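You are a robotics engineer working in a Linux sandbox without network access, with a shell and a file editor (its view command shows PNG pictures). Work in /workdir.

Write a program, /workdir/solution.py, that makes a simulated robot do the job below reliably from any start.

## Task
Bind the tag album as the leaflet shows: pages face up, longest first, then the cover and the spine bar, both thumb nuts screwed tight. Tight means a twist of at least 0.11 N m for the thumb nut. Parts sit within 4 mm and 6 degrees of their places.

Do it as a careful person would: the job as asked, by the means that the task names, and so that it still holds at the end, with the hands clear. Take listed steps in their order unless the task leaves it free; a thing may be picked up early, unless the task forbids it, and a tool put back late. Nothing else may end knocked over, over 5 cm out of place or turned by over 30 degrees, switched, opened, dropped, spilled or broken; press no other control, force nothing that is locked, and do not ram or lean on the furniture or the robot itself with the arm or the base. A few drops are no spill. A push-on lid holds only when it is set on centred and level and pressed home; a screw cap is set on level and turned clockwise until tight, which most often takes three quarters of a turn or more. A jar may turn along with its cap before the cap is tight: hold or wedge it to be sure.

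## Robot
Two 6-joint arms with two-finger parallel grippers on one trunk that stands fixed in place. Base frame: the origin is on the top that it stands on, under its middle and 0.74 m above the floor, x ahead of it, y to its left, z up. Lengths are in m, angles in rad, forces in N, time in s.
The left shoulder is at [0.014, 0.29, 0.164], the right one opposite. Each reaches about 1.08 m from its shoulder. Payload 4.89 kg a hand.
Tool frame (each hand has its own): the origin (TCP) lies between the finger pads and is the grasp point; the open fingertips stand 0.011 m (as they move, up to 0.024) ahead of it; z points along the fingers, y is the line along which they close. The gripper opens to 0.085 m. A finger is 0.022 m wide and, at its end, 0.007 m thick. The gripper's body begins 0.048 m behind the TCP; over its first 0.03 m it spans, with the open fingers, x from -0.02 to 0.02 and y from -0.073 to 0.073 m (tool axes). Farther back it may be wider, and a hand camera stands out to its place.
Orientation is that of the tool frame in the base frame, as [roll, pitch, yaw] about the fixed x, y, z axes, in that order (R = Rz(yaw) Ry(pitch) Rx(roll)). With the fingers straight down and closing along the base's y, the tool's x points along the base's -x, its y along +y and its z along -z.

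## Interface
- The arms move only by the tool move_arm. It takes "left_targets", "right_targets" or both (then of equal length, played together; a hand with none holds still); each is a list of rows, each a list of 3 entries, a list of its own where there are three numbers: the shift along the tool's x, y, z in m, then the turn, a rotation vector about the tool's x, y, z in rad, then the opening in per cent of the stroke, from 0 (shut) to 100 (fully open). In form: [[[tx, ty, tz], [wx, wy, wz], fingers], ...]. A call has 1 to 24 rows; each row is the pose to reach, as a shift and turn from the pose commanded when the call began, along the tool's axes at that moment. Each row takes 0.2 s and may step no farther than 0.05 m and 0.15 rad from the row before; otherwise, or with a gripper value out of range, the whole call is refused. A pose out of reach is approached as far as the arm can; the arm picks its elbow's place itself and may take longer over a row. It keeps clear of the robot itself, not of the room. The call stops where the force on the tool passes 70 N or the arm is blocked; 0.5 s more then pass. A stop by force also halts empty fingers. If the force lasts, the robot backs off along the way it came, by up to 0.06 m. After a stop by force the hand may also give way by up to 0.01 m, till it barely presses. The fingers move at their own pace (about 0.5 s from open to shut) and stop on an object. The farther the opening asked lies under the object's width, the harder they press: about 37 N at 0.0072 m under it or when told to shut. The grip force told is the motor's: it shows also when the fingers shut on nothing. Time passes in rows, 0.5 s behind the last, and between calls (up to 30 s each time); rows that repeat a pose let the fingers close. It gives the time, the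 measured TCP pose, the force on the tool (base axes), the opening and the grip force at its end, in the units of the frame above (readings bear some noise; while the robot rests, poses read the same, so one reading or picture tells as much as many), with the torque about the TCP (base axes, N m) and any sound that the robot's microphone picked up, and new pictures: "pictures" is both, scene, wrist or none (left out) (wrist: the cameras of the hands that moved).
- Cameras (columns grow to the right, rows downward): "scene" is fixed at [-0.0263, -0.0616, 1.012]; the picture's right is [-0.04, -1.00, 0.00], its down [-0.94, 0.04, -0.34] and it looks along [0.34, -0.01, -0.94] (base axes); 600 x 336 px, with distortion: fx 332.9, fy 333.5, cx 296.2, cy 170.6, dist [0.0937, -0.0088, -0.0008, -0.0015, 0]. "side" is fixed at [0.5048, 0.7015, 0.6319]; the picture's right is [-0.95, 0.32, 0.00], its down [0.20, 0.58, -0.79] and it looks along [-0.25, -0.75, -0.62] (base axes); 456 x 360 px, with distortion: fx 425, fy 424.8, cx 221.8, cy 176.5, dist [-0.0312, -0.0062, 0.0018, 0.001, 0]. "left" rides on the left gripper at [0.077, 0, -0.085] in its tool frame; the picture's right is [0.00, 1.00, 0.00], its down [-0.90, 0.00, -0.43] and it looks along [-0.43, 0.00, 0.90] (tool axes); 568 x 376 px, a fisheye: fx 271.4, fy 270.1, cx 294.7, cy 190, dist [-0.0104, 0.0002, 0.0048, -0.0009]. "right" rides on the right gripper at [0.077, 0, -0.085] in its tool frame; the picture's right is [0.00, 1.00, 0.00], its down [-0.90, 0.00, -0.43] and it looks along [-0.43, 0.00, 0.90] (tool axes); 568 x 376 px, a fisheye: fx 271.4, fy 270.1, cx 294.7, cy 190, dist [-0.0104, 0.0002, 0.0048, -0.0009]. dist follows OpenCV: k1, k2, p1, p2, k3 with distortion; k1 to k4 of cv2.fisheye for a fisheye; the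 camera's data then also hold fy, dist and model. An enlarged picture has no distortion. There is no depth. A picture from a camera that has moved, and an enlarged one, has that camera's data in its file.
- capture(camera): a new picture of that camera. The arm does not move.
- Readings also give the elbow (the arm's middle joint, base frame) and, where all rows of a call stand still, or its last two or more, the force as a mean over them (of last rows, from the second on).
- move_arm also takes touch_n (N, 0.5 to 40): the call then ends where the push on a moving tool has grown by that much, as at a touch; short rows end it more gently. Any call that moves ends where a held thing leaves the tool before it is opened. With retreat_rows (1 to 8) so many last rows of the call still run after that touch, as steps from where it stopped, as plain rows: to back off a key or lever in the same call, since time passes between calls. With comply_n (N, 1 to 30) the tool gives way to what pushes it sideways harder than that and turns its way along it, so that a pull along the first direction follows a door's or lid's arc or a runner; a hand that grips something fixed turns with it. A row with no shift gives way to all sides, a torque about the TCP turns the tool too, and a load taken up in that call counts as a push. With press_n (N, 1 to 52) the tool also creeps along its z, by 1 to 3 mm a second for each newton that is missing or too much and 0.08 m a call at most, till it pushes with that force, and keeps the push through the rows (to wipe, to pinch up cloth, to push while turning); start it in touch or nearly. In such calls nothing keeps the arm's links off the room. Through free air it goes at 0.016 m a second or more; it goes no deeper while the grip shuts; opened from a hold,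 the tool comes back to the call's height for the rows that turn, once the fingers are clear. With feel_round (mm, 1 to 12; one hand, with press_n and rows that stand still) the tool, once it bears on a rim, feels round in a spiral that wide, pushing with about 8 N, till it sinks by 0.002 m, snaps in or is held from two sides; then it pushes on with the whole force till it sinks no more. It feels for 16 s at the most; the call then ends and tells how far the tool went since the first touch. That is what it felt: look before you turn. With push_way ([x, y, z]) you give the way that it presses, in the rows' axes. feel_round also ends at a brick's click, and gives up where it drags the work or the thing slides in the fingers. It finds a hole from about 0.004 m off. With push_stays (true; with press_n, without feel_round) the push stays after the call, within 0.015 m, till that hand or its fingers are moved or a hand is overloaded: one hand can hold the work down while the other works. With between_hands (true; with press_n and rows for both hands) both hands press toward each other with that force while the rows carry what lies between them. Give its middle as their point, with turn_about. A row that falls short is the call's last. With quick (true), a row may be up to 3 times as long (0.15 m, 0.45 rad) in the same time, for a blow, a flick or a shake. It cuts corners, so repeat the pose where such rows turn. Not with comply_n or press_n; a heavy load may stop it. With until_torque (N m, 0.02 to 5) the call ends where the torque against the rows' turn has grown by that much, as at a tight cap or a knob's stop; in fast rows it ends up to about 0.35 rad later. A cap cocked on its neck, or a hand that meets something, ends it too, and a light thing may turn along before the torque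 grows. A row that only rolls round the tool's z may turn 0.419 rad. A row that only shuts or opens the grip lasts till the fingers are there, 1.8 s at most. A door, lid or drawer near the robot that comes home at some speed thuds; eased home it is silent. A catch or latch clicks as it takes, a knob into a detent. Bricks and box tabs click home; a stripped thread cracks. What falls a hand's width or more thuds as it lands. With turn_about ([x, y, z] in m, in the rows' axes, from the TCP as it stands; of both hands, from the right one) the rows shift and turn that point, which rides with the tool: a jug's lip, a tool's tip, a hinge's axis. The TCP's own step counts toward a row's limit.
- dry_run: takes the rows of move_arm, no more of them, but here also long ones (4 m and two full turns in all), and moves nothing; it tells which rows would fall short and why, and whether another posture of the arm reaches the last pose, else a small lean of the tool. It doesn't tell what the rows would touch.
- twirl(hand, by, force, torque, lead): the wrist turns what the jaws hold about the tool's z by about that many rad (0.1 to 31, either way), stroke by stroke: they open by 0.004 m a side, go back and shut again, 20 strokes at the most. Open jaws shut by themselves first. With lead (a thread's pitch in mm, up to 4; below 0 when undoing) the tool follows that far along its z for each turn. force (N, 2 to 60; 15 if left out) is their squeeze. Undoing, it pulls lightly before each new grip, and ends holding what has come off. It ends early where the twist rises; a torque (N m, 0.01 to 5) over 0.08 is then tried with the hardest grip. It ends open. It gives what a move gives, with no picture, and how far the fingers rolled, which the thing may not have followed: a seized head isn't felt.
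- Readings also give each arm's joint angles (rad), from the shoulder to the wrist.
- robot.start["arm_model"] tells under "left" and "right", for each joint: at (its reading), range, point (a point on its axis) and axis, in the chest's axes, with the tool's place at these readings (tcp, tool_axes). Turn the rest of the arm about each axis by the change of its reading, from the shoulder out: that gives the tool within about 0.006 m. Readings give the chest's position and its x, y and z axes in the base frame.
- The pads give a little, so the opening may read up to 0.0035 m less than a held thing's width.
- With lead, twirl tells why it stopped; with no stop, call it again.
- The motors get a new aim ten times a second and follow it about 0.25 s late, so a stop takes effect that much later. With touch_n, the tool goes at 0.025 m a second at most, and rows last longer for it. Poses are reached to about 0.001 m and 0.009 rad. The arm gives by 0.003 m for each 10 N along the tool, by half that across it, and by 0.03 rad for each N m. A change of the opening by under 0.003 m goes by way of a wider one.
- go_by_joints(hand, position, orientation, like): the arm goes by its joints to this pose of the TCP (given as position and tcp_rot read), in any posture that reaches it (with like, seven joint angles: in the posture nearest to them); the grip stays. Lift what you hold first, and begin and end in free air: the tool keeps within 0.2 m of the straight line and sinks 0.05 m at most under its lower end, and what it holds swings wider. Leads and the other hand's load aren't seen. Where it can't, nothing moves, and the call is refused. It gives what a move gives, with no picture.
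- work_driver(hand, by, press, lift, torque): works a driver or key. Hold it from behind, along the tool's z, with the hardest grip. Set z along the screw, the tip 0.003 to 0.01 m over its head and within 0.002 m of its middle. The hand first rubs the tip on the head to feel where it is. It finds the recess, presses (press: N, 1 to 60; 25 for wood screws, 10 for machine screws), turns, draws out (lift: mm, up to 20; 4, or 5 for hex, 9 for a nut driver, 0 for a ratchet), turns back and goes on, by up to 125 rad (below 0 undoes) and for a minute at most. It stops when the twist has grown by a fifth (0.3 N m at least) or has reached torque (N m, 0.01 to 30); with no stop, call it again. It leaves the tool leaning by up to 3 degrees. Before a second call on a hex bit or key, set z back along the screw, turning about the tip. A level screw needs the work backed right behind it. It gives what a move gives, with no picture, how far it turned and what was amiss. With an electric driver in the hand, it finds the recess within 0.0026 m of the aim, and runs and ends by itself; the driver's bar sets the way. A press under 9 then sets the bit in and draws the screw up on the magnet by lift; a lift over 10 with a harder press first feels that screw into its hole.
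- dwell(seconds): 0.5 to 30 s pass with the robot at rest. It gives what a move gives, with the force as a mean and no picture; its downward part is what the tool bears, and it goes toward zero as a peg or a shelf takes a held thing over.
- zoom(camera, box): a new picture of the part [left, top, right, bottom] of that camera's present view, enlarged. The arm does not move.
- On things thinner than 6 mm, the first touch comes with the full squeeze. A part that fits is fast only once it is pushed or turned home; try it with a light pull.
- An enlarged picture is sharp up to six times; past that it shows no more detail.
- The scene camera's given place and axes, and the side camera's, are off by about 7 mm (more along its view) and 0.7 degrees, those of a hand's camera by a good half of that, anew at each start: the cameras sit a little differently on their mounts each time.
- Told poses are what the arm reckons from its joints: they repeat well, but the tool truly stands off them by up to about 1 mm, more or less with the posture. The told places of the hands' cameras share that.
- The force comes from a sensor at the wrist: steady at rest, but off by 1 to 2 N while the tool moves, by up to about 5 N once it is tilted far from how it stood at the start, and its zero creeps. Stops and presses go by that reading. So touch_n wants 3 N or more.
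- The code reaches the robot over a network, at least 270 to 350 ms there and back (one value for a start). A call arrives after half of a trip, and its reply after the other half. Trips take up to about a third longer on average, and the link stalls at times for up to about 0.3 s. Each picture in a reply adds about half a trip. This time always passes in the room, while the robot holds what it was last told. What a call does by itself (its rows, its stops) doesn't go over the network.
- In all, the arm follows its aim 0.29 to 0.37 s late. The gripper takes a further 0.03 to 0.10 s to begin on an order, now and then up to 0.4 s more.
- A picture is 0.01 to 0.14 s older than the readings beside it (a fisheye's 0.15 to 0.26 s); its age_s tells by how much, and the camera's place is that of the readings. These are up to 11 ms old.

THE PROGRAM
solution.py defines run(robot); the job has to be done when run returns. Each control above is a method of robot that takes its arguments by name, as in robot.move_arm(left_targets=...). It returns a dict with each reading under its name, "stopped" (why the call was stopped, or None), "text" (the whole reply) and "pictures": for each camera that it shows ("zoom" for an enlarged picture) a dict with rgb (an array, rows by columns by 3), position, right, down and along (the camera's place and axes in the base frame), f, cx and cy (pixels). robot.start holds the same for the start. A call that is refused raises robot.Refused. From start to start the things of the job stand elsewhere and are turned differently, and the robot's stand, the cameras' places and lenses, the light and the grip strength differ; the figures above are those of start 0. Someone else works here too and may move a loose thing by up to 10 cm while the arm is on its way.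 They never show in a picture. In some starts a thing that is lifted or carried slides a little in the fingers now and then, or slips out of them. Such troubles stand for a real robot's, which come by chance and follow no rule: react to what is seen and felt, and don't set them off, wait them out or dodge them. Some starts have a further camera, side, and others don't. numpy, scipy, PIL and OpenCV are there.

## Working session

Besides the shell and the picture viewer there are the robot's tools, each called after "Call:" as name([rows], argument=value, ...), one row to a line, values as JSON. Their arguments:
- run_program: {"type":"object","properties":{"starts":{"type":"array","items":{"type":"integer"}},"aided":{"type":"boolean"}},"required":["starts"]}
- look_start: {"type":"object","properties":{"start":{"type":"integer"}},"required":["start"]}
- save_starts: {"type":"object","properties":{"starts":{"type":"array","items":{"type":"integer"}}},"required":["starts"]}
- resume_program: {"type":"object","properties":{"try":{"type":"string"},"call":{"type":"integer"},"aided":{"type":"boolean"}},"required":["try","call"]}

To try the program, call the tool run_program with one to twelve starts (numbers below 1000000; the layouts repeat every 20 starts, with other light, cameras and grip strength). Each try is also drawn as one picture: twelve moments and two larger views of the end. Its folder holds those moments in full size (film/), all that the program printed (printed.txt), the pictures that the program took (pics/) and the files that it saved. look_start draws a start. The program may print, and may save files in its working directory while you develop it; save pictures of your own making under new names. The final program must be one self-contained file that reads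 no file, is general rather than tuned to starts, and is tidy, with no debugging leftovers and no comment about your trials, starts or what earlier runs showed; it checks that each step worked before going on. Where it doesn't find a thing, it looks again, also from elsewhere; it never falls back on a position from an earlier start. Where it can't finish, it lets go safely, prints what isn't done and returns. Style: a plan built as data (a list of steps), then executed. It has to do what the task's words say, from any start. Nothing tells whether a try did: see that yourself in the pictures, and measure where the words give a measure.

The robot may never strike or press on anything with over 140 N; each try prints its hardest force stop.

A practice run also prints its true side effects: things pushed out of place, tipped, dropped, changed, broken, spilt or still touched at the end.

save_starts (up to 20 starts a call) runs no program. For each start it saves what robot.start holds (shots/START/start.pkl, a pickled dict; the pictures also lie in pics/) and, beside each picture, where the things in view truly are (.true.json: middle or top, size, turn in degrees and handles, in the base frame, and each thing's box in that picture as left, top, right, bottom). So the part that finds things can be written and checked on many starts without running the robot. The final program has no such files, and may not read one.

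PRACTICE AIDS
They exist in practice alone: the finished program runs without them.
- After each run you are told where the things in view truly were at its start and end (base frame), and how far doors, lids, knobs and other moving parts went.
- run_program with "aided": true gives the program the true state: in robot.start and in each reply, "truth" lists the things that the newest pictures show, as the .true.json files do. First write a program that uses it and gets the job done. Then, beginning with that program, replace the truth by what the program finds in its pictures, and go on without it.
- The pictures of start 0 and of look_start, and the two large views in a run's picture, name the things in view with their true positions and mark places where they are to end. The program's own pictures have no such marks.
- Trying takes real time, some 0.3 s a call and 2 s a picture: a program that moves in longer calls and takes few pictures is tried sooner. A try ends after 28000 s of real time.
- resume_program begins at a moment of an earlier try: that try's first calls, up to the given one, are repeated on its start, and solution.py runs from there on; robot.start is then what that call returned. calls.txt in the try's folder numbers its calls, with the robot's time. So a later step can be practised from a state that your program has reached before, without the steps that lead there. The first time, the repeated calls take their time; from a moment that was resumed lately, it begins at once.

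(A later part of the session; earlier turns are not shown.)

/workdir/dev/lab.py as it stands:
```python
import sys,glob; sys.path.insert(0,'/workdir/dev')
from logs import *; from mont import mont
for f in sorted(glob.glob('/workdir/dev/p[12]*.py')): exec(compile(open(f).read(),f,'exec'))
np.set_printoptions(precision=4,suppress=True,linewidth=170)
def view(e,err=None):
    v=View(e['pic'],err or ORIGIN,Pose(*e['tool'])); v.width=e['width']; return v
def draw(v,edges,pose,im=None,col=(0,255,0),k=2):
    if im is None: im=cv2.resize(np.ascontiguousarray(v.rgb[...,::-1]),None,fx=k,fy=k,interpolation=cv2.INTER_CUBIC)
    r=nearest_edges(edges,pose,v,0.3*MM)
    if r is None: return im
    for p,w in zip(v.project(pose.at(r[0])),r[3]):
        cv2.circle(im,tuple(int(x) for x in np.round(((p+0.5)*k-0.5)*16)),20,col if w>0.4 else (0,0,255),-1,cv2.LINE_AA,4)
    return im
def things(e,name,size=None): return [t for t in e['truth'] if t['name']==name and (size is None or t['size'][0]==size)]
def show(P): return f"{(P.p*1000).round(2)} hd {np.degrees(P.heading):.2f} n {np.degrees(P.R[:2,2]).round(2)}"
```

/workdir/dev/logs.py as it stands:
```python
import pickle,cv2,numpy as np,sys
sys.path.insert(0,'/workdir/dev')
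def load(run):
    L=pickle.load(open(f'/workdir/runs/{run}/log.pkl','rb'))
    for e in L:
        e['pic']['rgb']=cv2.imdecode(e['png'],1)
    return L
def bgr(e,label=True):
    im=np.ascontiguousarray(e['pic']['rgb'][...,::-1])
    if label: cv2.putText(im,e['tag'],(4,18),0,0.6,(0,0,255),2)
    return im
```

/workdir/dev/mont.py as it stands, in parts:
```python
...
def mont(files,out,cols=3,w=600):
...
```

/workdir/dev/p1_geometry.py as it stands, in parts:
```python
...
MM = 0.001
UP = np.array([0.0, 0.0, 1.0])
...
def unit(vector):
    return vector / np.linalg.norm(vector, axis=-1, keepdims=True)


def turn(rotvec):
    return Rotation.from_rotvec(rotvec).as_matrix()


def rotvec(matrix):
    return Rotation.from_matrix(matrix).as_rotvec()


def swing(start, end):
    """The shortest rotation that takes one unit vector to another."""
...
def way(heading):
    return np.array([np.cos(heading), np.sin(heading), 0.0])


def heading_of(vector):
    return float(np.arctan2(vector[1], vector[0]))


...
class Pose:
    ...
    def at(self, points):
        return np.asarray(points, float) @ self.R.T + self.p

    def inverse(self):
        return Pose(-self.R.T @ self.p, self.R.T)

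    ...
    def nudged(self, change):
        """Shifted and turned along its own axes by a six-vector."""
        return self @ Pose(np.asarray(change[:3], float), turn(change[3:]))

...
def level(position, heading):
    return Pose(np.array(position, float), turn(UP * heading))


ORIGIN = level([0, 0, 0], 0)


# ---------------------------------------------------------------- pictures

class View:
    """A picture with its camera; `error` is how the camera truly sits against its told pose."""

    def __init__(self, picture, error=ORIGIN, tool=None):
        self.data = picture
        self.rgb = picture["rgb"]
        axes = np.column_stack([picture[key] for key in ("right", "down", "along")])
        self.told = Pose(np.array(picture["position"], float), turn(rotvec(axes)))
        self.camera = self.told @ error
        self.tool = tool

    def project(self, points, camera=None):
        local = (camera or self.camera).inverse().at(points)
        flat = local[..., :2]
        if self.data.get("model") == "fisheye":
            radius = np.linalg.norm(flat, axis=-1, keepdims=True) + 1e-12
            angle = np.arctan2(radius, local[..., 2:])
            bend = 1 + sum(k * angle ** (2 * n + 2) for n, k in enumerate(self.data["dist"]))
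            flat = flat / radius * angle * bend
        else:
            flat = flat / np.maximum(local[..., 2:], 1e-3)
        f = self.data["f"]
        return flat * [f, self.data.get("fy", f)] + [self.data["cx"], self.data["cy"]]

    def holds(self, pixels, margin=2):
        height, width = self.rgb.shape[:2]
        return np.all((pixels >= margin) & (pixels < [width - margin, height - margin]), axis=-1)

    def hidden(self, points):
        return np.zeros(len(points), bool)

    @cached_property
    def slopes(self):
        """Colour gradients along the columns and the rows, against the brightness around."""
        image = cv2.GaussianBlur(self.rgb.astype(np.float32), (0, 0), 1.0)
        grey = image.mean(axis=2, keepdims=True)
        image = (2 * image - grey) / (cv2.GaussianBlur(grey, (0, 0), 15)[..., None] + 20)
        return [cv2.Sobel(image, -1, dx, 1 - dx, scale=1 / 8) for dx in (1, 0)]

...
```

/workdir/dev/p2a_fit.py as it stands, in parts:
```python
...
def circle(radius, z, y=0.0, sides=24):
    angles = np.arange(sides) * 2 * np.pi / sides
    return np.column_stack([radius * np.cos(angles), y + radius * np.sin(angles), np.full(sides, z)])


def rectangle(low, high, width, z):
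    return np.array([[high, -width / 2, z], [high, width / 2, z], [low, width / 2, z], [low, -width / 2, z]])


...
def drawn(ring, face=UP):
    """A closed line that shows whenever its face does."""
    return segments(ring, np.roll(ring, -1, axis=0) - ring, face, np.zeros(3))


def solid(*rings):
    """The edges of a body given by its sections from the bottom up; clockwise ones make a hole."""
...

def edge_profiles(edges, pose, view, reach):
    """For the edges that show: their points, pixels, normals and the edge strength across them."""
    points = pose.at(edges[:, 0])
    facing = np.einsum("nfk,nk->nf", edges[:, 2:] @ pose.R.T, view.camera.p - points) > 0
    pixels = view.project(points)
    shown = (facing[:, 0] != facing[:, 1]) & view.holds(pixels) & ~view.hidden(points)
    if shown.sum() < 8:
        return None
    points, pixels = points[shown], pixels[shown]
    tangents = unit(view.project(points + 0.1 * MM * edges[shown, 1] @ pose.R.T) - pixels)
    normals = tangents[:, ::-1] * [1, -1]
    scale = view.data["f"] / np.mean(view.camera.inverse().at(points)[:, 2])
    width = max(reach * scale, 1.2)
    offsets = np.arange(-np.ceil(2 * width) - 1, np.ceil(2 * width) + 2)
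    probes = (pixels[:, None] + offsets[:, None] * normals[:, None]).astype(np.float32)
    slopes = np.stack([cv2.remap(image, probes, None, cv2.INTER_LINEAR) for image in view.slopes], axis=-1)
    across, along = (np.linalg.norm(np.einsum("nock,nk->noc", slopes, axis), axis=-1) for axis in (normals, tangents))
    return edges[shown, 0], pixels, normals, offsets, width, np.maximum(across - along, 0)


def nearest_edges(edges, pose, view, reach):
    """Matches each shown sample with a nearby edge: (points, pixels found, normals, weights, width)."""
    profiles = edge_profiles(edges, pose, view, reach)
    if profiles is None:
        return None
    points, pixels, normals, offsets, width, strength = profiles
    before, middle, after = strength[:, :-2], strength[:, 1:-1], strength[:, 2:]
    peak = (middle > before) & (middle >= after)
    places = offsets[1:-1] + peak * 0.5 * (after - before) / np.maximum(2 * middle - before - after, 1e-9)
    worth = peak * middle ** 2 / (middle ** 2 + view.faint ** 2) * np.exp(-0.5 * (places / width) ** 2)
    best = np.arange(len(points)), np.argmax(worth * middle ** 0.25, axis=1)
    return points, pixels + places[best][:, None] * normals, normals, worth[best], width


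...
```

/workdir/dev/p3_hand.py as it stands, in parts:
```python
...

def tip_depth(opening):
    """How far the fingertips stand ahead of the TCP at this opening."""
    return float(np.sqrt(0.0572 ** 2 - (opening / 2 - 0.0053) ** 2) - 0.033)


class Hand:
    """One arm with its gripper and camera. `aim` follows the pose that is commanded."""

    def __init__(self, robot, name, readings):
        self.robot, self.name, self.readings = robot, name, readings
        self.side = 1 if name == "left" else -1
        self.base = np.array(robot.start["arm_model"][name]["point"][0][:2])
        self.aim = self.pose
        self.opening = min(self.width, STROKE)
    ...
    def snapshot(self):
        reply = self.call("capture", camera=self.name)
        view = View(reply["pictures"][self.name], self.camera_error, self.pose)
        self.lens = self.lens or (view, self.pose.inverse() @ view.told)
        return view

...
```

View /tmp/m1.png

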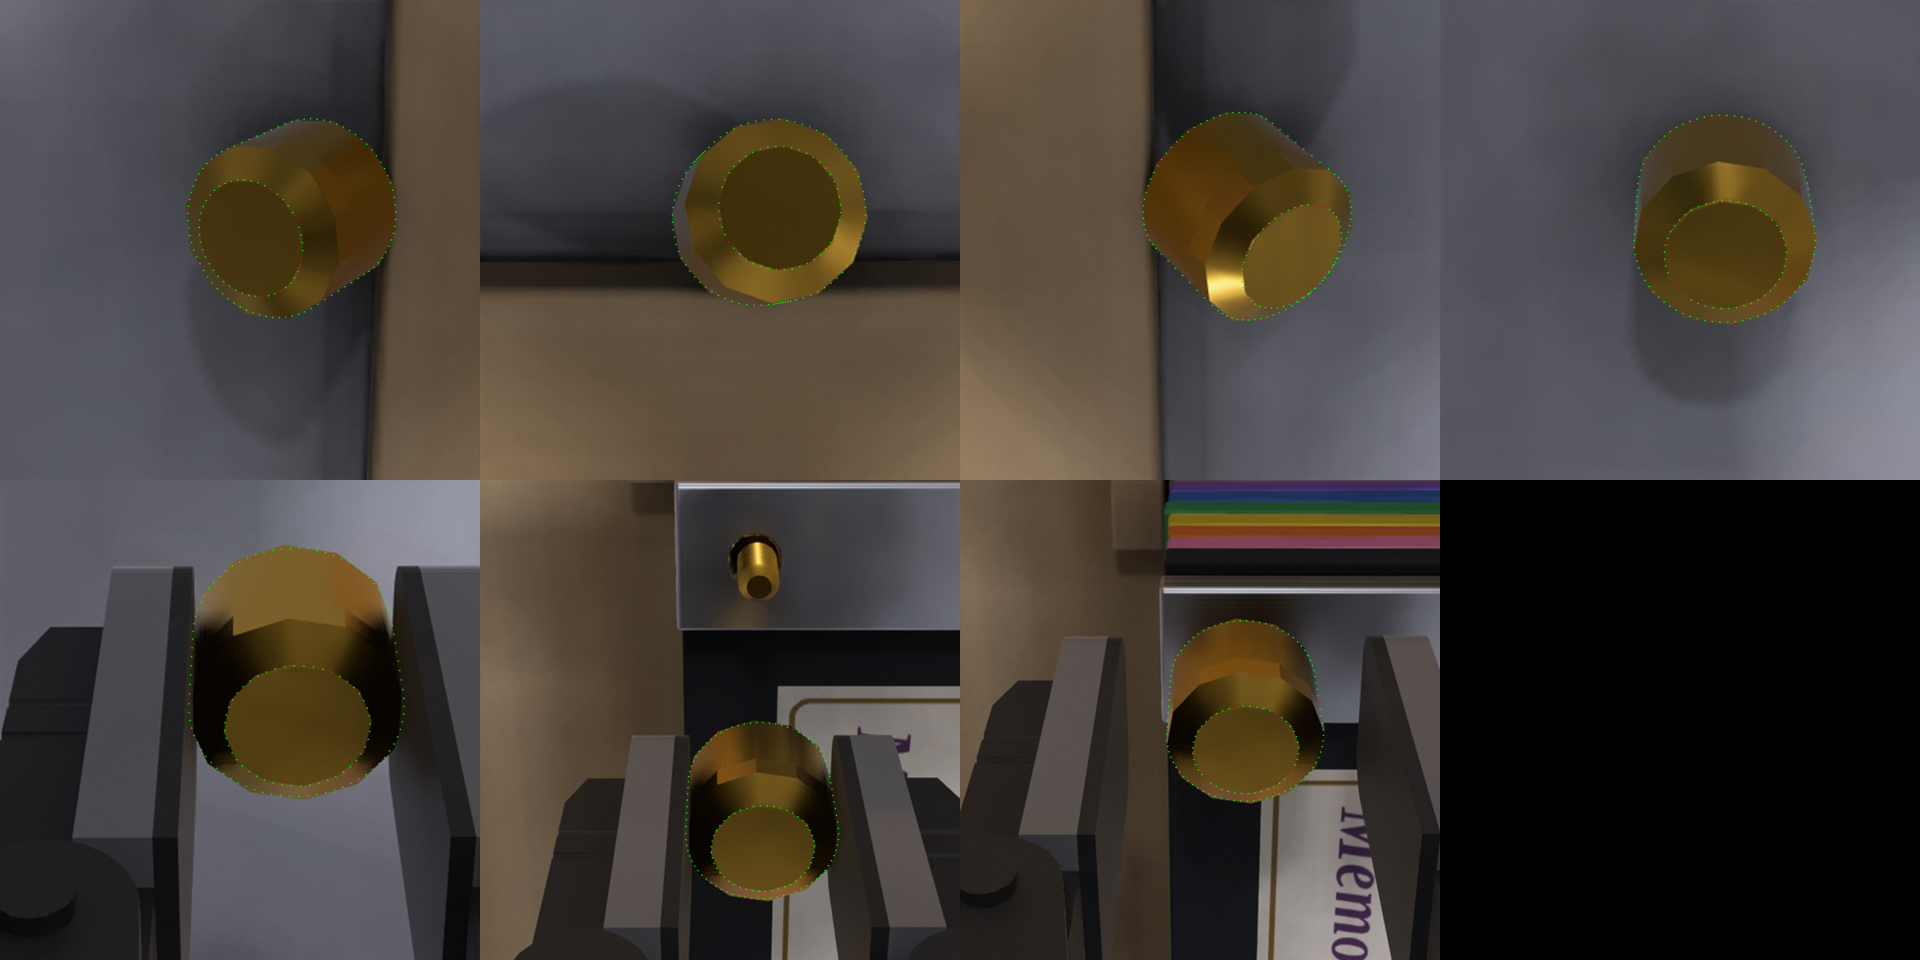

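```bash
cd /workdir && python3 - <<'EOF'
s=open('dev/p1_geometry.py').read()
head=s[:s.index("# ---------------------------------------------------------------- pictures")]
head=head.replace('''ORIGIN = level([0, 0, 0], 0)
''','''ORIGIN = level([0, 0, 0], 0)
TURNED_ROUND = level([0, 0, 0], np.pi)


def tip_depth(opening):
    """How far the fingertips stand ahead of the TCP at this opening."""
    return float(np.sqrt(0.0572 ** 2 - (opening / 2 - 0.0053) ** 2) - 0.033)
''')
pic='''# ---------------------------------------------------------------- pictures

def tint(rgb):
    """A colour without its brightness."""
    grey = np.mean(rgb, axis=-1, keepdims=True)
    return (rgb - grey) / (grey + 20)


def convex_patches(channel, levels, least_area):
    """The hulls of all nearly convex patches that stand above any of the levels."""
    for threshold in levels:
        contours, _ = cv2.findContours((channel > threshold).astype(np.uint8), cv2.RETR_CCOMP, cv2.CHAIN_APPROX_SIMPLE)
        for contour in contours:
            area = -cv2.contourArea(contour, oriented=True)
            if area > least_area:
                hull = cv2.convexHull(contour)
                if len(hull) >= 4 and area > 0.7 * cv2.contourArea(hull):
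                    yield hull


class View:
    """A hand camera's picture; `error` is how the camera truly sits against its told pose."""

    def __init__(self, picture, error, tool, opening):
        self.data, self.tool, self.opening = picture, tool, opening
        self.rgb = picture["rgb"]
        axes = np.column_stack([picture[key] for key in ("right", "down", "along")])
        self.told = Pose(np.array(picture["position"], float), turn(rotvec(axes)))
        self.camera = self.told @ error
        self.focal = np.array([picture["f"], picture.get("fy", picture["f"])])
        self.middle = np.array([picture["cx"], picture["cy"]])

    def project(self, points, camera=None):
        local = (camera or self.camera).inverse().at(points)
        flat = local[..., :2]
        if self.data.get("model") == "fisheye":
            radius = np.linalg.norm(flat, axis=-1, keepdims=True) + 1e-12
            angle = np.arctan2(radius, local[..., 2:])
            bend = 1 + sum(k * angle ** (2 * n + 2) for n, k in enumerate(self.data["dist"]))
            flat = flat / radius * angle * bend
        else:
            flat = flat / np.maximum(local[..., 2:], 1e-3)
        return flat * self.focal + self.middle

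    def rays(self, pixels):
        """Lines of sight through pixels of an enlarged picture."""
        flat = (pixels - self.middle) / self.focal
        return unit(np.concatenate([flat, np.ones_like(flat[..., :1])], axis=-1)) @ self.camera.R.T

    def on_plane(self, ray, z):
        return self.camera.p + ray * (z - self.camera.p[2]) / ray[2]

    def holds(self, pixels):
        return np.all((pixels >= 2) & (pixels < np.array(self.rgb.shape[1::-1]) - 3), axis=-1)

    def shows(self, points):
        """Which points lie within the picture and not behind a finger."""
        back = self.tool.inverse()
        eye = back.at(self.camera.p)
        sight = back.at(points) - eye
        enters, leaves = ((eye[0] - x) / np.maximum(-sight[..., 0], 1e-6) for x in (0.012, -0.012))
        past_tips = (tip_depth(self.opening) - eye[2]) / np.maximum(sight[..., 2], 1e-6)
        last = np.minimum(np.minimum(leaves, past_tips), 1)
        hidden = (last > enters) & (np.abs(eye[1] + last * sight[..., 1]) > self.opening / 2 - 0.5 * MM)
        return self.holds(self.project(points)) & ~hidden

    def sample(self, image, points):
        """An image's values where a grid of points shows."""
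        return cv2.remap(image, self.project(points).astype(np.float32), None, cv2.INTER_LINEAR)

    @cached_property
    def smooth(self):
        return cv2.GaussianBlur(self.rgb.astype(np.float32), (0, 0), 1.0)

    @cached_property
    def slopes(self):
        """Colour gradients along the columns and the rows, against the brightness around."""
        grey = self.smooth.mean(axis=2, keepdims=True)
        image = (2 * self.smooth - grey) / (cv2.GaussianBlur(grey, (0, 0), 15)[..., None] + 20)
        return [cv2.Sobel(image, -1, dx, 1 - dx, scale=1 / 8) for dx in (1, 0)]

    @cached_property
    def faint(self):
        """The edge strength that hardly stands out from the grain."""
        return 0.015 + 3 * float(np.median(np.linalg.norm(self.slopes[0], axis=-1)))

    @cached_property
    def quads(self):
        """The corners of all four-sided patches of some colour or brightness."""
        logs = np.log(self.smooth + 12)
        red, green, blue = np.moveaxis(logs, -1, 0)
        found = {}
        for channel in (logs.min(axis=2) / 2, logs.max(axis=2) / 1.5, red - green, green - blue, red - blue):
            for signed in (channel, -channel):
                for hull in convex_patches(signed, np.arange(signed.min(), signed.max(), 0.05), 400):
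                    quad = cv2.approxPolyN(hull, 4).reshape(-1, 2).astype(np.float32)
                    if cv2.contourArea(hull) > 0.93 * cv2.contourArea(quad) and self.holds(quad).all():
                        found[np.round(np.sort(quad, axis=0) / 3).tobytes()] = quad.astype(float)
        return list(found.values())

    @cached_property
    def brass(self):
        """The golden patches, each as its line of sight and the angles that it spans."""
        red, green, blue = np.moveaxis(np.log(self.smooth + 6), -1, 0)
        found = {}
        for hull in convex_patches((green - blue) * (red > green), np.arange(0.3, 1.3, 0.07), 12):
            rays = self.rays(hull[:, 0])
            axes = swing(UP, unit(rays.mean(axis=0)))
            local = rays @ axes
            middle, size, _ = cv2.minAreaRect((local[:, :2] / local[:, 2:]).astype(np.float32))
            key = np.round(np.array(cv2.boundingRect(hull)) / 2).tobytes()
            found[key] = (axes @ unit(np.r_[middle, 1]), min(size), max(size))
        return list(found.values())
'''
open('dev/p1_geometry.py','w').write(head+pic)
h=open('dev/p3_hand.py').read()
a=h.index("def tip_depth"); b=h.index("class Hand")
h=h[:a]+h[b:]
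h=h.replace("self.camera_error, self.pose)","self.camera_error, self.pose, self.width)")
open('dev/p3_hand.py','w').write(h)
f=open('dev/p2a_fit.py').read()
f=f[:f.index("def edge_profiles")]+'''def match_edges(edges, pose, view, reach):
    """Pairs the samples that show with edges about `reach` near in the picture.

    Gives their points, how far off their edges lie (pixels), the normals, weights and the reach in pixels.
    """
    points = pose.at(edges[:, 0])
    facing = np.einsum("nfk,nk->nf", edges[:, 2:] @ pose.R.T, view.camera.p - points) > 0
    shown = (facing[:, 0] != facing[:, 1]) & view.shows(points)
    if not shown.any():
        return None
    edges, points = edges[shown], points[shown]
    pixels = view.project(points)
    tangents = unit(view.project(points + 0.1 * MM * edges[:, 1] @ pose.R.T) - pixels)
    normals = tangents[:, ::-1] * [1, -1]
    width = np.clip(reach * view.focal[0] / np.mean(view.camera.inverse().at(points)[:, 2]), 1.2, 40)
    offsets = np.arange(-np.ceil(2 * width) - 1, np.ceil(2 * width) + 2)
    probes = (pixels[:, None] + offsets[:, None] * normals[:, None]).astype(np.float32)
    by_x, by_y = (cv2.remap(image, probes, None, cv2.INTER_LINEAR) for image in view.slopes)
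    across, along = (np.linalg.norm(by_x * axis[:, :1, None] + by_y * axis[:, 1:, None], axis=-1)
                     for axis in (normals, tangents))
    strength = np.maximum(across - along, 0)
    before, middle, after = strength[:, :-2], strength[:, 1:-1], strength[:, 2:]
    peak = (middle > before) & (middle >= after)
    places = offsets[1:-1] + peak * 0.5 * (after - before) / np.maximum(2 * middle - before - after, 1e-9)
    worth = peak * middle ** 2 / (middle ** 2 + view.faint ** 2) * np.exp(-0.5 * (places / width) ** 2)
    best = np.arange(len(points)), np.argmax(worth * middle ** 0.25, axis=1)
    return edges[:, 0], places[best], normals, worth[best], width


@dataclass
class Match:
    """A pose with the share of its edges that the pictures bear out, and a score that also counts their number."""
    pose: Pose = None
    support: float = 0.0
    score: float = -np.inf


def judge(edges, views, pose, reach):
    matches = [match_edges(edges, pose, view, reach) for view in views]
    weights = np.concatenate([match[3] for match in matches if match] or [[]])
    if len(weights) < 20:
        return Match()
    return Match(pose, float(weights.mean()), float(np.sum(weights - 0.5)))


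def fit(edges, views, guess, reach, slack):
    """Lays the edges on those in the views; `slack` is the guess's doubt along and about its own axes."""
    pose = guess
    for span in np.r_[np.geomspace(reach, 0.3 * MM, 7), 0.3 * MM]:
        off = guess.inverse() @ pose
        rows, values = [np.diag(1 / np.array(slack))], [-np.r_[off.p, rotvec(off.R)] / slack]
        for view in views:
            match = match_edges(edges, pose, view, span)
            if match:
                points, gaps, normals, weights, width = match
                motions = np.concatenate([np.broadcast_to(np.eye(3), (len(points), 3, 3)),
                                          np.cross(np.eye(3), points[:, None])], axis=1)
                moved = view.project(pose.at(points[:, None] + 1e-5 * motions)) - view.project(pose.at(points))[:, None]
                gain = np.sqrt(weights) / (2 * width)
                rows.append(np.einsum("npk,nk->np", moved / 1e-5, normals) * gain[:, None])
                values.append(gaps * gain)
        pose = pose.nudged(np.linalg.lstsq(np.concatenate(rows), np.concatenate(values), rcond=None)[0])
    return judge(edges, views, pose, 0.3 * MM)


def best_fit(edges, views, guesses, reach, slack, tries=6):
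    """Fits the most promising guesses and gives the best outcome."""
    if len(guesses) > tries:
        guesses = sorted(guesses, key=lambda guess: -judge(edges, views, guess, reach / 2).score)[:tries]
    return max([fit(edges, views, guess, reach, slack) for guess in guesses], key=lambda m: m.score, default=Match())
'''
open('dev/p2a_fit.py','w').write(f)
EOF
cat > dev/p2b_parts.py <<'EOF'


# ---------------------------------------------------------------- the parts

WIDTH, THICKNESS = 0.056, 0.004       # of the pages, the cover and the bar
POSTS = (-0.018, 0.018)               # to either side of the album's middle line
POST_HEIGHT = 0.040
BACK_LENGTH, LIP = 0.170, 0.012       # LIP: from the holes to the spine end
LABELS = {"page": (-0.082, -0.022, 0.0402), "cover": (-0.0785, -0.0199, 0.0302)}
NUT_RADIUS, NUT_HEIGHT = 0.009, 0.014
LOWEST, HIGHEST = -0.02, 0.10         # where a part at rest may seem to be
FREE = (0.02, 0.02, 0.02, 0.3, 0.3, 0.3)
FLAT = (0.02, 0.02, 0.02, 0.002, 0.002, 0.3)
ROUND = (0.01, 0.01, 0.01, 0.4, 0.4, 0.001)


@dataclass(eq=False)
class Plate:
    """A page, the cover or the bar. Its origin is on top between the holes; x points to the spine end."""
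    kind: str
    length: float
    lip: float = LIP
    hole: float = 0.003
    colour: np.ndarray = None
    pose: Pose = None
    home: Pose = None

    def __str__(self):
        return f"the {self.length / MM:.0f} mm page" if self.kind == "page" else f"the {self.kind}"

    def corners(self, z=0.0):
        return rectangle(self.lip - self.length, self.lip, WIDTH, z)

    @property
    def centre(self):
        return np.array([self.lip - self.length / 2, 0, -THICKNESS / 2])

    @property
    def turned_over(self):
        """The same place seen with the other face up."""
        return Pose(np.array([0, 0, -THICKNESS]), turn([np.pi, 0, 0]))

    @property
    def edges(self):
        edges = [solid(self.corners(-THICKNESS), self.corners())]
        edges += [solid(circle(self.hole, -THICKNESS, y)[::-1], circle(self.hole, 0, y)[::-1]) for y in POSTS]
        if self.kind in LABELS:
            edges.append(drawn(rectangle(*LABELS[self.kind], 0.45 * MM)))
        return np.concatenate(edges)

    def colour_in(self, view, pose):
        """The tint between the holes and along the margins."""
        points = [[x, y, 0] for x in np.linspace(-0.018, 0.008, 9) for y in (-0.008, 0, 0.008)]
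        points += [[x, y, 0] for x in np.linspace(-0.08, -0.02, 9) for y in (-0.024, 0.024)]
        points = pose.at(points)[None]
        tints = tint(view.sample(view.smooth, points))[view.shows(points)]
        return np.median(tints, axis=0) if len(tints) else np.full(3, np.inf)

    def length_in(self, view, pose):
        """How far the plate's colour reaches, or None if its far end does not show."""
        lengths = np.arange(self.lip - LABELS[self.kind][0] + 3 * MM, BACK_LENGTH + 0.02, 0.25 * MM)
        z = -THICKNESS if pose.inverse().at(view.camera.p)[0] < self.lip - self.length else 0
        points = pose.at([[[self.lip - length, y, z] for y in np.linspace(-0.018, 0.018, 9)] for length in lengths])
        change = np.linalg.norm(np.median(tint(view.sample(view.smooth, points)), axis=1) - self.colour, axis=1)
        first = int(np.argmax(change > 0.3))
        near = slice(max(first - 12, 0), first + 12)
        if not first or not view.shows(points[near]).all():
            return None
        return float(lengths[near][np.argmax(np.gradient(change[near]))])


def post_edges(bare):
    """The top stretch of both posts, in the axes of the back: its origin is between their feet."""
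    edges = []
    for y in POSTS:
        tip = circle(1.5 * MM, POST_HEIGHT, y)
        shaft = solid(circle(2.5 * MM, POST_HEIGHT - bare, y), circle(2.5 * MM, POST_HEIGHT - MM, y), tip)
        edges += [shaft[shaft[:, 0, 2] > POST_HEIGHT - bare + 0.1 * MM], drawn(tip)]
    return np.concatenate(edges)


BACK_CORNERS = rectangle(LIP - BACK_LENGTH, LIP, WIDTH, 0.0)
BACK_EDGES = np.concatenate([drawn(BACK_CORNERS), post_edges(POST_HEIGHT)])
NUT_TOP = circle(0.0059, NUT_HEIGHT / 2)
NUT_RINGS = [circle(NUT_RADIUS, -NUT_HEIGHT / 2), circle(NUT_RADIUS, NUT_HEIGHT / 2 - 0.0025), NUT_TOP]
NUT_EDGES = np.concatenate([solid(*NUT_RINGS), drawn(NUT_TOP), drawn(circle(0.003, -NUT_HEIGHT / 2), -UP)])


# ---------------------------------------------------------------- finding the parts

def rectangle_poses(view, corners):
    """The poses, face to the camera, in which a rectangle would look like one of the view's quads."""
    poses = []
    middle = corners.mean(axis=0)
    for quad in view.quads:
        flat = (quad - view.middle) / view.focal
        if cv2.contourArea(flat.astype(np.float32), oriented=True) > 0:
            flat = flat[::-1]
        for first in range(4):
            _, turns, shifts, errors = cv2.solvePnPGeneric(
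                corners - middle, np.roll(flat, first, axis=0), np.eye(3), None, flags=cv2.SOLVEPNP_IPPE)
            for spin, shift, error in zip(turns, shifts, errors.ravel()):
                if error * shift[2, 0] < 1.5 * MM:
                    pose = view.camera @ Pose(shift.ravel(), turn(spin.ravel())) @ level(-middle, 0)
                    if LOWEST < pose.at(middle)[2] < HIGHEST:
                        poses.append(pose)
    return poses


def apart(poses, distance):
    """Groups poses that lie close together."""
    groups = []
    for pose in poses:
        group = next((g for g in groups if np.linalg.norm(g[0].p - pose.p) < distance), None)
        groups.append([pose]) if group is None else group.append(pose)
    return groups


def labelled_plates(view):
    """The pages and the cover that lie face up and show whole, with their lengths and colours."""
    plates = []
    for kind, label in LABELS.items():
        edges = Plate(kind, BACK_LENGTH).edges
        edges = edges[edges[:, 0, 0] > label[0] - 3 * MM]
        guesses = [pose for pose in rectangle_poses(view, rectangle(*label, 0)) if pose.tilt < 0.5]
        for group in apart(guesses, 0.025):
            match = best_fit(edges, [view], group, 2 * MM, FREE, tries=2)
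            if match.support > 0.68 and view.shows(match.pose.at(edges[:, 0])).all():
                plate = Plate(kind, 0.12, pose=match.pose)
                plate.colour = plate.colour_in(view, plate.pose)
                plate.length = plate.length_in(view, plate.pose)
                if plate.length:
                    plates.append(plate)
    return plates


def find_plate(plate, view, guesses, search):
    """The plate's pose in a view, from these guesses and, with `search`, from anywhere; else None."""
    guesses = list(guesses)
    if search:
        outlines = rectangle_poses(view, plate.corners())
        guesses += outlines
        if plate.kind in LABELS:
            guesses += [pose @ plate.turned_over for pose in outlines]
            guesses += rectangle_poses(view, rectangle(*LABELS[plate.kind], 0))

    def its_colour(pose):
        return plate.colour is None or np.linalg.norm(plate.colour_in(view, pose) - plate.colour) < 0.35

    match = best_fit(plate.edges, [view], list(filter(its_colour, guesses)), 2 * MM, FREE, tries=10)
    if match.support > 0.65 and view.shows(match.pose.at(plate.edges[:, 0])).mean() > 0.5 and its_colour(match.pose):
        return match.pose
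    return None


def find_back(views):
    """The bare back's pose, from a pair of brass patches as far apart as its posts; else None."""
    guesses = []
    for view in views:
        spots = [level(view.on_plane(ray, 0.034), 0) for ray, thin, _ in view.brass if thin < 0.05]
        spots = [np.median([pose.p for pose in group], axis=0) for group in apart(spots, 4 * MM)]
        guesses += [level((one + other) / 2 - UP * POST_HEIGHT / 2, heading_of(np.cross(one - other, UP)))
                    for one in spots for other in spots if abs(np.linalg.norm(one - other) - np.ptp(POSTS)) < 3 * MM]
    guesses = [guess.nudged([0, 0, 0, 0, 0, spin]) for guess in guesses for spin in (-0.04, 0, 0.04)]
    match = best_fit(BACK_EDGES, views, guesses, 3 * MM, FLAT)
    return match.pose if match.support > 0.45 else None


def nut_spots(view):
    """Where golden patches of a nut's size and shape lie."""
    spots = []
    for ray, thin, long in view.brass:
        distance = 0.019 / np.sqrt(thin * long + 1e-9)
        if long < 1.6 * thin and LOWEST - 0.2 * distance < (view.camera.p + distance * ray)[2] < HIGHEST:
            spots.append(level(view.camera.p + distance * ray, 0))
    return [view.on_plane(unit(spot - view.camera.p), np.clip(spot[2], NUT_HEIGHT / 2, 0.055))
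            for spot in (np.median([pose.p for pose in group], axis=0) for group in apart(spots, 0.025))]


def find_nut(views, spot):
    """Fits a nut that stands, leans, lies or is upside down at this spot."""
    axes = [UP, -UP] + [turn(way(heading) * tilt) @ UP for tilt, count in ((0.6, 6), (np.pi / 2, 12), (2.5, 6))
                        for heading in np.arange(count) * 2 * np.pi / count]
    return best_fit(NUT_EDGES, views, [Pose(spot, swing(UP, axis)) for axis in axes], 2.5 * MM, ROUND, tries=26)
EOF
python3 - <<'EOF'
s=open('/workdir/dev/lab.py').read()
s=s.replace("v=View(e['pic'],err or ORIGIN,Pose(*e['tool'])); v.width=e['width']; return v","return View(e['pic'],err or ORIGIN,Pose(*e['tool']),e['width'])").replace("nearest_edges","match_edges")
open('/workdir/dev/lab.py','w').write(s)
EOF
cat > /tmp/t.py <<'EOF'
exec(open('/workdir/dev/lab.py').read())
import time
errs=pickle.load(open('/tmp/errs.pkl','rb'))
for run in errs:
    L=load(run); err=Pose(*errs[run]); V=[view(e,err) for e in L if e['tag']=='survey']
    bar=Plate('bar',0.02,0.01,0.00335)
    for v in V:
        t=time.time(); ps=labelled_plates(v); print('view',len(v.quads),len(v.brass),round(time.time()-t,2))
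        for p in ps: print('   ',p.kind,round(p.length*1000,1),show(p.pose),p.colour.round(2),round(judge(p.edges,[v],p.pose,3e-4).support,2))
        P=find_plate(bar,v,[],True); print('    bar',P and show(P),P and judge(bar.edges,[v],P,3e-4).support)
        for s in nut_spots(v):
            m=find_nut([v],s); print('    nut?',s.round(3),m.pose and show(m.pose),round(m.support,2),round(m.score))
    t=time.time(); B=find_back(V); print('back',B and show(B),B and judge(BACK_EDGES,V,B,3e-4).support,time.time()-t)
    print([(t['centre'],t['tilt']) for t in things(L[5],'thumb nut')])
EOF
python3 /tmp/t.py
```

```text
view 156 35 0.55
    page 120.8 [354.47 -72.22  21.5 ] hd 90.02 n [-0.63 -0.17] [ 0.56 -0.08 -0.48] 0.91
    page 120.8 [354.49 -72.2   21.38] hd 90.00 n [-0.57  0.02] [ 0.56 -0.08 -0.48] 0.91
    page 128.3 [ 354.31 -176.28   24.42] hd -90.13 n [1.86 1.86] [ 0.56 -0.09 -0.48] 0.73
    page 128.3 [ 354.22 -176.23   24.99] hd -90.21 n [1.73 2.42] [ 0.56 -0.09 -0.48] 0.73
    page 140.3 [455.44 -61.94  20.59] hd 90.19 n [ 1.44 -0.42] [-0.28  0.37 -0.09] 0.86
    page 160.5 [254.08 -52.32  21.04] hd 90.10 n [ 0.34 -0.44] [-0.06 -0.32  0.39] 0.94
    page 127.8 [ 253.97 -156.39   19.56] hd -90.23 n [ 0.51 -1.21] [-0.07 -0.33  0.39] 0.75
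    page 127.5 [ 253.91 -156.39   19.27] hd -90.28 n [ 0.57 -1.46] [-0.07 -0.33  0.39] 0.75
    page 140.3 [455.45 -61.93  20.56] hd 90.19 n [ 1.45 -0.41] [-0.28  0.37 -0.09] 0.86
    page 163.8 [254.16 -53.37  18.81] hd 88.95 n [ 7.42 -4.82] [-0.06 -0.32  0.39] 0.78
    page 120.5 [354.48 -72.18  21.26] hd 89.98 n [-1.08  0.05] [ 0.56 -0.08 -0.48] 0.92
    bar None None
    nut? [ 0.184 -0.011  0.007] [184.93 -13.44  11.55] hd -29.00 n [-23.21 -51.73] 0.74 28
    nut? [ 0.184 -0.011  0.007] [185.12 -13.57  11.92] hd -28.70 n [-22.98 -51.84] 0.74 28
    nut? [ 0.185 -0.011  0.007] [185.14 -13.6   11.98] hd -28.95 n [-23.16 -51.75] 0.74 28
    nut? [ 0.185 -0.011  0.007] [185.22 -13.65  12.13] hd -28.77 n [-23.02 -51.82] 0.74 28
    nut? [ 0.185 -0.011  0.007] [185.21 -13.64  12.09] hd -28.75 n [-23.02 -51.82] 0.74 28
view 233 70 1.1
    page 119.8 [354.62 -72.9   20.1 ] hd 90.00 n [-1.02  0.49] [ 0.56 -0.09 -0.47] 0.93
    page 128.5 [ 354.38 -176.03   22.12] hd -90.10 n [-1.54  1.08] [ 0.55 -0.09 -0.46] 0.7
    page 159.8 [253.91 -53.39  19.43] hd 90.25 n [1.68 0.45] [-0.07 -0.32  0.39] 0.95
    page 128.0 [ 254.64 -156.17   22.32] hd -89.77 n [0.32 1.  ] [-0.07 -0.31  0.39] 0.73
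    page 158.8 [253.83 -53.54  19.  ] hd 90.27 n [1.86 0.61] [-0.07 -0.32  0.39] 0.94
    page 128.5 [ 254.59 -156.41   21.97] hd -89.75 n [0.67 1.1 ] [-0.07 -0.31  0.39] 0.71
    page 120.0 [354.66 -73.04  19.76] hd 89.99 n [-1.07  0.62] [ 0.56 -0.09 -0.47] 0.92
    page 128.8 [ 355.26 -173.4    16.06] hd -89.12 n [-1.16 -5.82] [ 0.56 -0.09 -0.47] 0.72
    page 120.0 [354.6  -73.33  19.52] hd 90.05 n [-1.84  0.59] [ 0.56 -0.09 -0.47] 0.92
    page 129.5 [ 355.29 -173.56   15.84] hd -89.12 n [-1.22 -5.77] [ 0.56 -0.09 -0.47] 0.69
    cover 107.8 [436.01 131.15  26.97] hd 89.76 n [0.42 1.22] [-0.02 -0.03  0.06] 0.7
    bar [240.56 149.68   7.88] hd 179.10 n [ 7.03 -9.64] 0.8877072450421171
    nut? [ 0.184 -0.012  0.007] [187.98 -11.3   15.71] hd 5.07 n [ 10.59 -55.25] 0.79 35
    nut? [0.155 0.168 0.007] [156.65 165.61  11.25] hd -33.82 n [-31.41 -47.91] 0.74 28
    nut? [ 0.184 -0.012  0.007] [187.94 -11.31  15.63] hd 5.06 n [ 10.58 -55.26] 0.79 35
    nut? [0.154 0.168 0.007] [156.11 166.02   9.98] hd -33.85 n [-31.24 -48.01] 0.74 28
    nut? [ 0.184 -0.012  0.007] [187.98 -11.3   15.7 ] hd 5.04 n [ 10.57 -55.26] 0.79 35
    nut? [0.153 0.169 0.007] [155.93 166.13   9.92] hd -33.89 n [-31.42 -47.9 ] 0.74 28
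view 226 61 1.78
    page 119.8 [354.81 -72.16  22.19] hd 90.13 n [-0.15 -0.24] [ 0.56 -0.09 -0.46] 0.85
    page 120.5 [354.83 -72.31  22.05] hd 90.12 n [-0.16 -0.21] [ 0.56 -0.09 -0.46] 0.85
    page 119.5 [355.08 -74.27  20.18] hd 90.08 n [-0.53  0.13] [ 0.56 -0.09 -0.46] 0.86
    page 130.8 [ 355.54 -174.45   18.22] hd -89.45 n [-0.49 -3.05] [ 0.53 -0.09 -0.44] 0.69
    page 127.5 [ 255.11 -156.31   22.4 ] hd -89.75 n [0.28 0.89] [-0.07 -0.32  0.39] 0.69
    page 127.8 [ 255.1  -156.36   22.36] hd -89.75 n [0.31 0.89] [-0.07 -0.32  0.39] 0.69
    page 127.5 [ 254.93 -157.59   21.46] hd -89.73 n [0.82 1.03] [-0.07 -0.32  0.39] 0.69
    bar [241.87 142.11  12.81] hd -177.87 n [-3.95  6.09] 0.9351725174300992
    nut? [0.155 0.168 0.007] [160.34 168.69  14.88] hd 23.63 n [ 23.64 -52.17] 0.76 31
    nut? [0.154 0.168 0.007] [160.17 168.63  14.58] hd 23.56 n [ 23.61 -52.18] 0.76 30
view 146 59 0.78
    page 148.5 [354.61 372.93  20.62] hd 89.86 n [-1.11  1.16] [-0.41 -0.1   0.51] 0.97
    page 128.0 [354.5  269.12  22.73] hd -89.95 n [0.19 0.64] [-0.42 -0.1   0.52] 0.76
    page 129.8 [253.88 362.49  18.74] hd 90.54 n [0.87 1.71] [ 0.34  0.19 -0.53] 0.93
    page 129.5 [255.01 258.73  23.71] hd -89.35 n [-0.99  3.16] [ 0.35  0.19 -0.53] 0.77
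    page 148.3 [354.63 372.93  20.37] hd 89.83 n [-1.26  1.37] [-0.41 -0.1   0.51] 0.97
    page 128.0 [354.5  269.1   22.68] hd -89.95 n [0.13 0.68] [-0.42 -0.1   0.52] 0.76
    page 111.5 [456.54 352.57  18.7 ] hd 89.27 n [1.05 1.17] [ 0.24 -0.24  0.01] 0.83
    page 129.5 [253.74 362.44  17.94] hd 90.64 n [1.42 2.23] [ 0.34  0.19 -0.53] 0.94
    page 147.8 [354.68 372.88  18.46] hd 89.75 n [-4.54  2.5 ] [-0.41 -0.1   0.51] 0.95
    page 111.0 [456.63 352.56  18.51] hd 89.24 n [1.   1.24] [ 0.24 -0.24  0.01] 0.85
    bar [240.45 129.87   5.67] hd -179.63 n [4.48 3.39] 0.8322223395624709
    nut? [ 0.185 -0.013  0.007] [184.46 -12.54   9.49] hd 79.89 n [-40.95  35.61] 0.73 27Traceback (most recent call last):
  File "/tmp/t.py", line 12, in <module>
    m=find_nut([v],s); print('    nut?',s.round(3),m.pose and show(m.pose),round(m.support,2),round(m.score))
                                                                                              ~~~~~^^^^^^^^^
OverflowError: cannot convert float infinity to integer
```

```bash
cd /workdir && cat > /tmp/t.py <<'EOF'
exec(open('/workdir/dev/lab.py').read())
errs=pickle.load(open('/tmp/errs.pkl','rb'))
ims=[]
for run in errs:
    L=load(run); err=Pose(*errs[run]); V=[view(e,err) for e in L if e['tag']=='survey']
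    C=Plate('cover',0.1); G=level([0.4397,0.133,0.021],np.pi/2); bar=Plate('bar',0.02,0.01,0.00335); B=level([0.245,0.145,0.021],0)
    for v in V[1:3]:
        m=fit(C.edges,[v],G,1*MM,FREE); C.colour=C.colour_in(v,m.pose); print(show(m.pose),m.support,C.length_in(v,m.pose),v.shows(m.pose.at(C.edges[:,0])).mean(),v.faint)
        gs=rectangle_poses(v,rectangle(*LABELS['cover'],0))
        for g in gs:
            if np.linalg.norm(g.p-G.p)<0.02 and g.tilt<0.5: print('     ',show(g),round(judge(C.edges,[v],g,1e-3).support,2),round(fit(C.edges,[v],g,2e-3,FREE).support,2))
        im=draw(v,C.edges,m.pose,k=4); c=(v.project(m.pose.at(C.centre))*4).astype(int); ims.append(im[max(0,c[1]-400):c[1]+400,c[0]-300:c[0]+300])
        m=fit(bar.edges,[v],B,1*MM,FREE); print('bar',show(m.pose),m.support)
        im=draw(v,bar.edges,m.pose,k=4); c=(v.project(m.pose.p)*4).astype(int); ims.append(im[max(0,c[1]-260):c[1]+260,c[0]-200:c[0]+200])
mont(ims,'/tmp/m1.png',4,450)
EOF
python3 /tmp/t.py
```

```text
[438.6  133.27  21.14] hd 89.37 n [-2.02  1.92] 0.7816589850423498 0.10250000000000001 1.0 0.04085010789334774
      [431.36 129.66  38.57] hd 89.24 n [-4.91  2.07] 0.31 0.78
      [432.3  129.81  36.24] hd 89.60 n [-3.35  0.88] 0.4 0.78
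      [435.84 131.1   29.  ] hd 89.59 n [1.03 0.95] 0.64 0.78
      [436.61 131.51  27.26] hd 89.76 n [4.49 1.2 ] 0.61 0.78
      [439.46 132.56  21.5 ] hd 90.40 n [ 2.04 -0.74] 0.67 0.78
      [440.39 132.63  18.55] hd 90.71 n [4.01 0.03] 0.5 0.78
      [431.31 129.74  38.77] hd 89.86 n [-1.79  0.69] 0.37 0.78
      [440.84 132.66  19.07] hd 90.82 n [ 6.4  -1.89] 0.46 0.71
bar [240.47 149.67   7.96] hd -1.32 n [ 3.67 -8.37] 0.8819718089155321
[437.08 134.96  25.91] hd 89.88 n [0.   0.69] 0.7411634604388982 None 0.9445843828715366 0.04480752848088741
      [434.96 136.88  31.73] hd 89.74 n [-1.85  1.27] 0.6 0.74
      [443.61 128.14  12.78] hd 89.49 n [0.98 1.32] 0.51 0.74
      [445.8  126.41   7.64] hd 89.24 n [1.65 3.06] 0.44 0.74
      [446.38 125.15   7.29] hd 88.52 n [3.41 3.36] 0.34 0.74
bar [241.91 142.09  12.67] hd 1.92 n [-1.97  6.26] 0.9344608092418133
[439.63 134.02  19.61] hd 89.03 n [-1.77  2.02] 0.7959009196053841 0.10300000000000001 1.0 0.044369224794209
      [432.96 130.79  36.64] hd 88.32 n [-9.89  2.79] 0.26 0.8
      [433.7  130.93  34.31] hd 89.44 n [-4.18  1.4 ] 0.42 0.8
      [434.54 131.28  32.84] hd 88.88 n [-3.38  1.67] 0.44 0.8
      [436.3  131.79  29.23] hd 89.98 n [-0.96 -0.46] 0.51 0.8
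      [437.29 132.56  25.86] hd 90.23 n [0.98 0.29] 0.62 0.8
      [437.55 132.51  25.71] hd 89.38 n [2.32 1.21] 0.67 0.8
      [440.08 133.45  20.35] hd 90.56 n [ 4.06 -1.04] 0.62 0.8
      [441.69 133.89  16.88] hd 88.33 n [6.04 3.44] 0.44 0.8
      [432.63 130.69  36.59] hd 88.19 n [-4.05  3.66] 0.31 0.8
      [436.65 132.1   27.24] hd 89.71 n [1.79 1.61] 0.62 0.8
      [438.63 132.63  23.62] hd 90.22 n [ 1.05 -0.86] 0.69 0.8
      [432.81 129.92  38.54] hd 87.26 n [-4.98  3.74] 0.29 0.8
      [437.48 131.79  28.55] hd 89.45 n [-0.8 -2. ] 0.51 0.8
      [437.59 131.76  27.8 ] hd 88.62 n [-5.68  0.88] 0.52 0.8
bar [241.17 150.31   8.89] hd -1.55 n [ 1.98 -6.82] 0.8573089426641661
[437.99 134.76  23.52] hd 90.22 n [-0.75 -0.56] 0.7685232926483719 0.10125 1.0 0.04749682858586311
      [433.7  140.31  35.64] hd 89.74 n [0.6 0. ] 0.54 0.7
      [435.84 136.91  30.13] hd 90.43 n [-0.72 -1.35] 0.67 0.77
      [437.98 135.1   24.99] hd 90.22 n [-0.36  0.27] 0.66 0.77
      [445.22 128.12   9.75] hd 89.17 n [1.84 1.72] 0.43 0.77
      [440.12 132.32  19.63] hd 90.28 n [ 1.5  -0.55] 0.64 0.77
      [436.16 136.91  29.33] hd 89.74 n [4.37 0.69] 0.66 0.77
bar [241.78 143.94  13.27] hd 1.85 n [-4.29  5.3 ] 0.9145368690461657
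```

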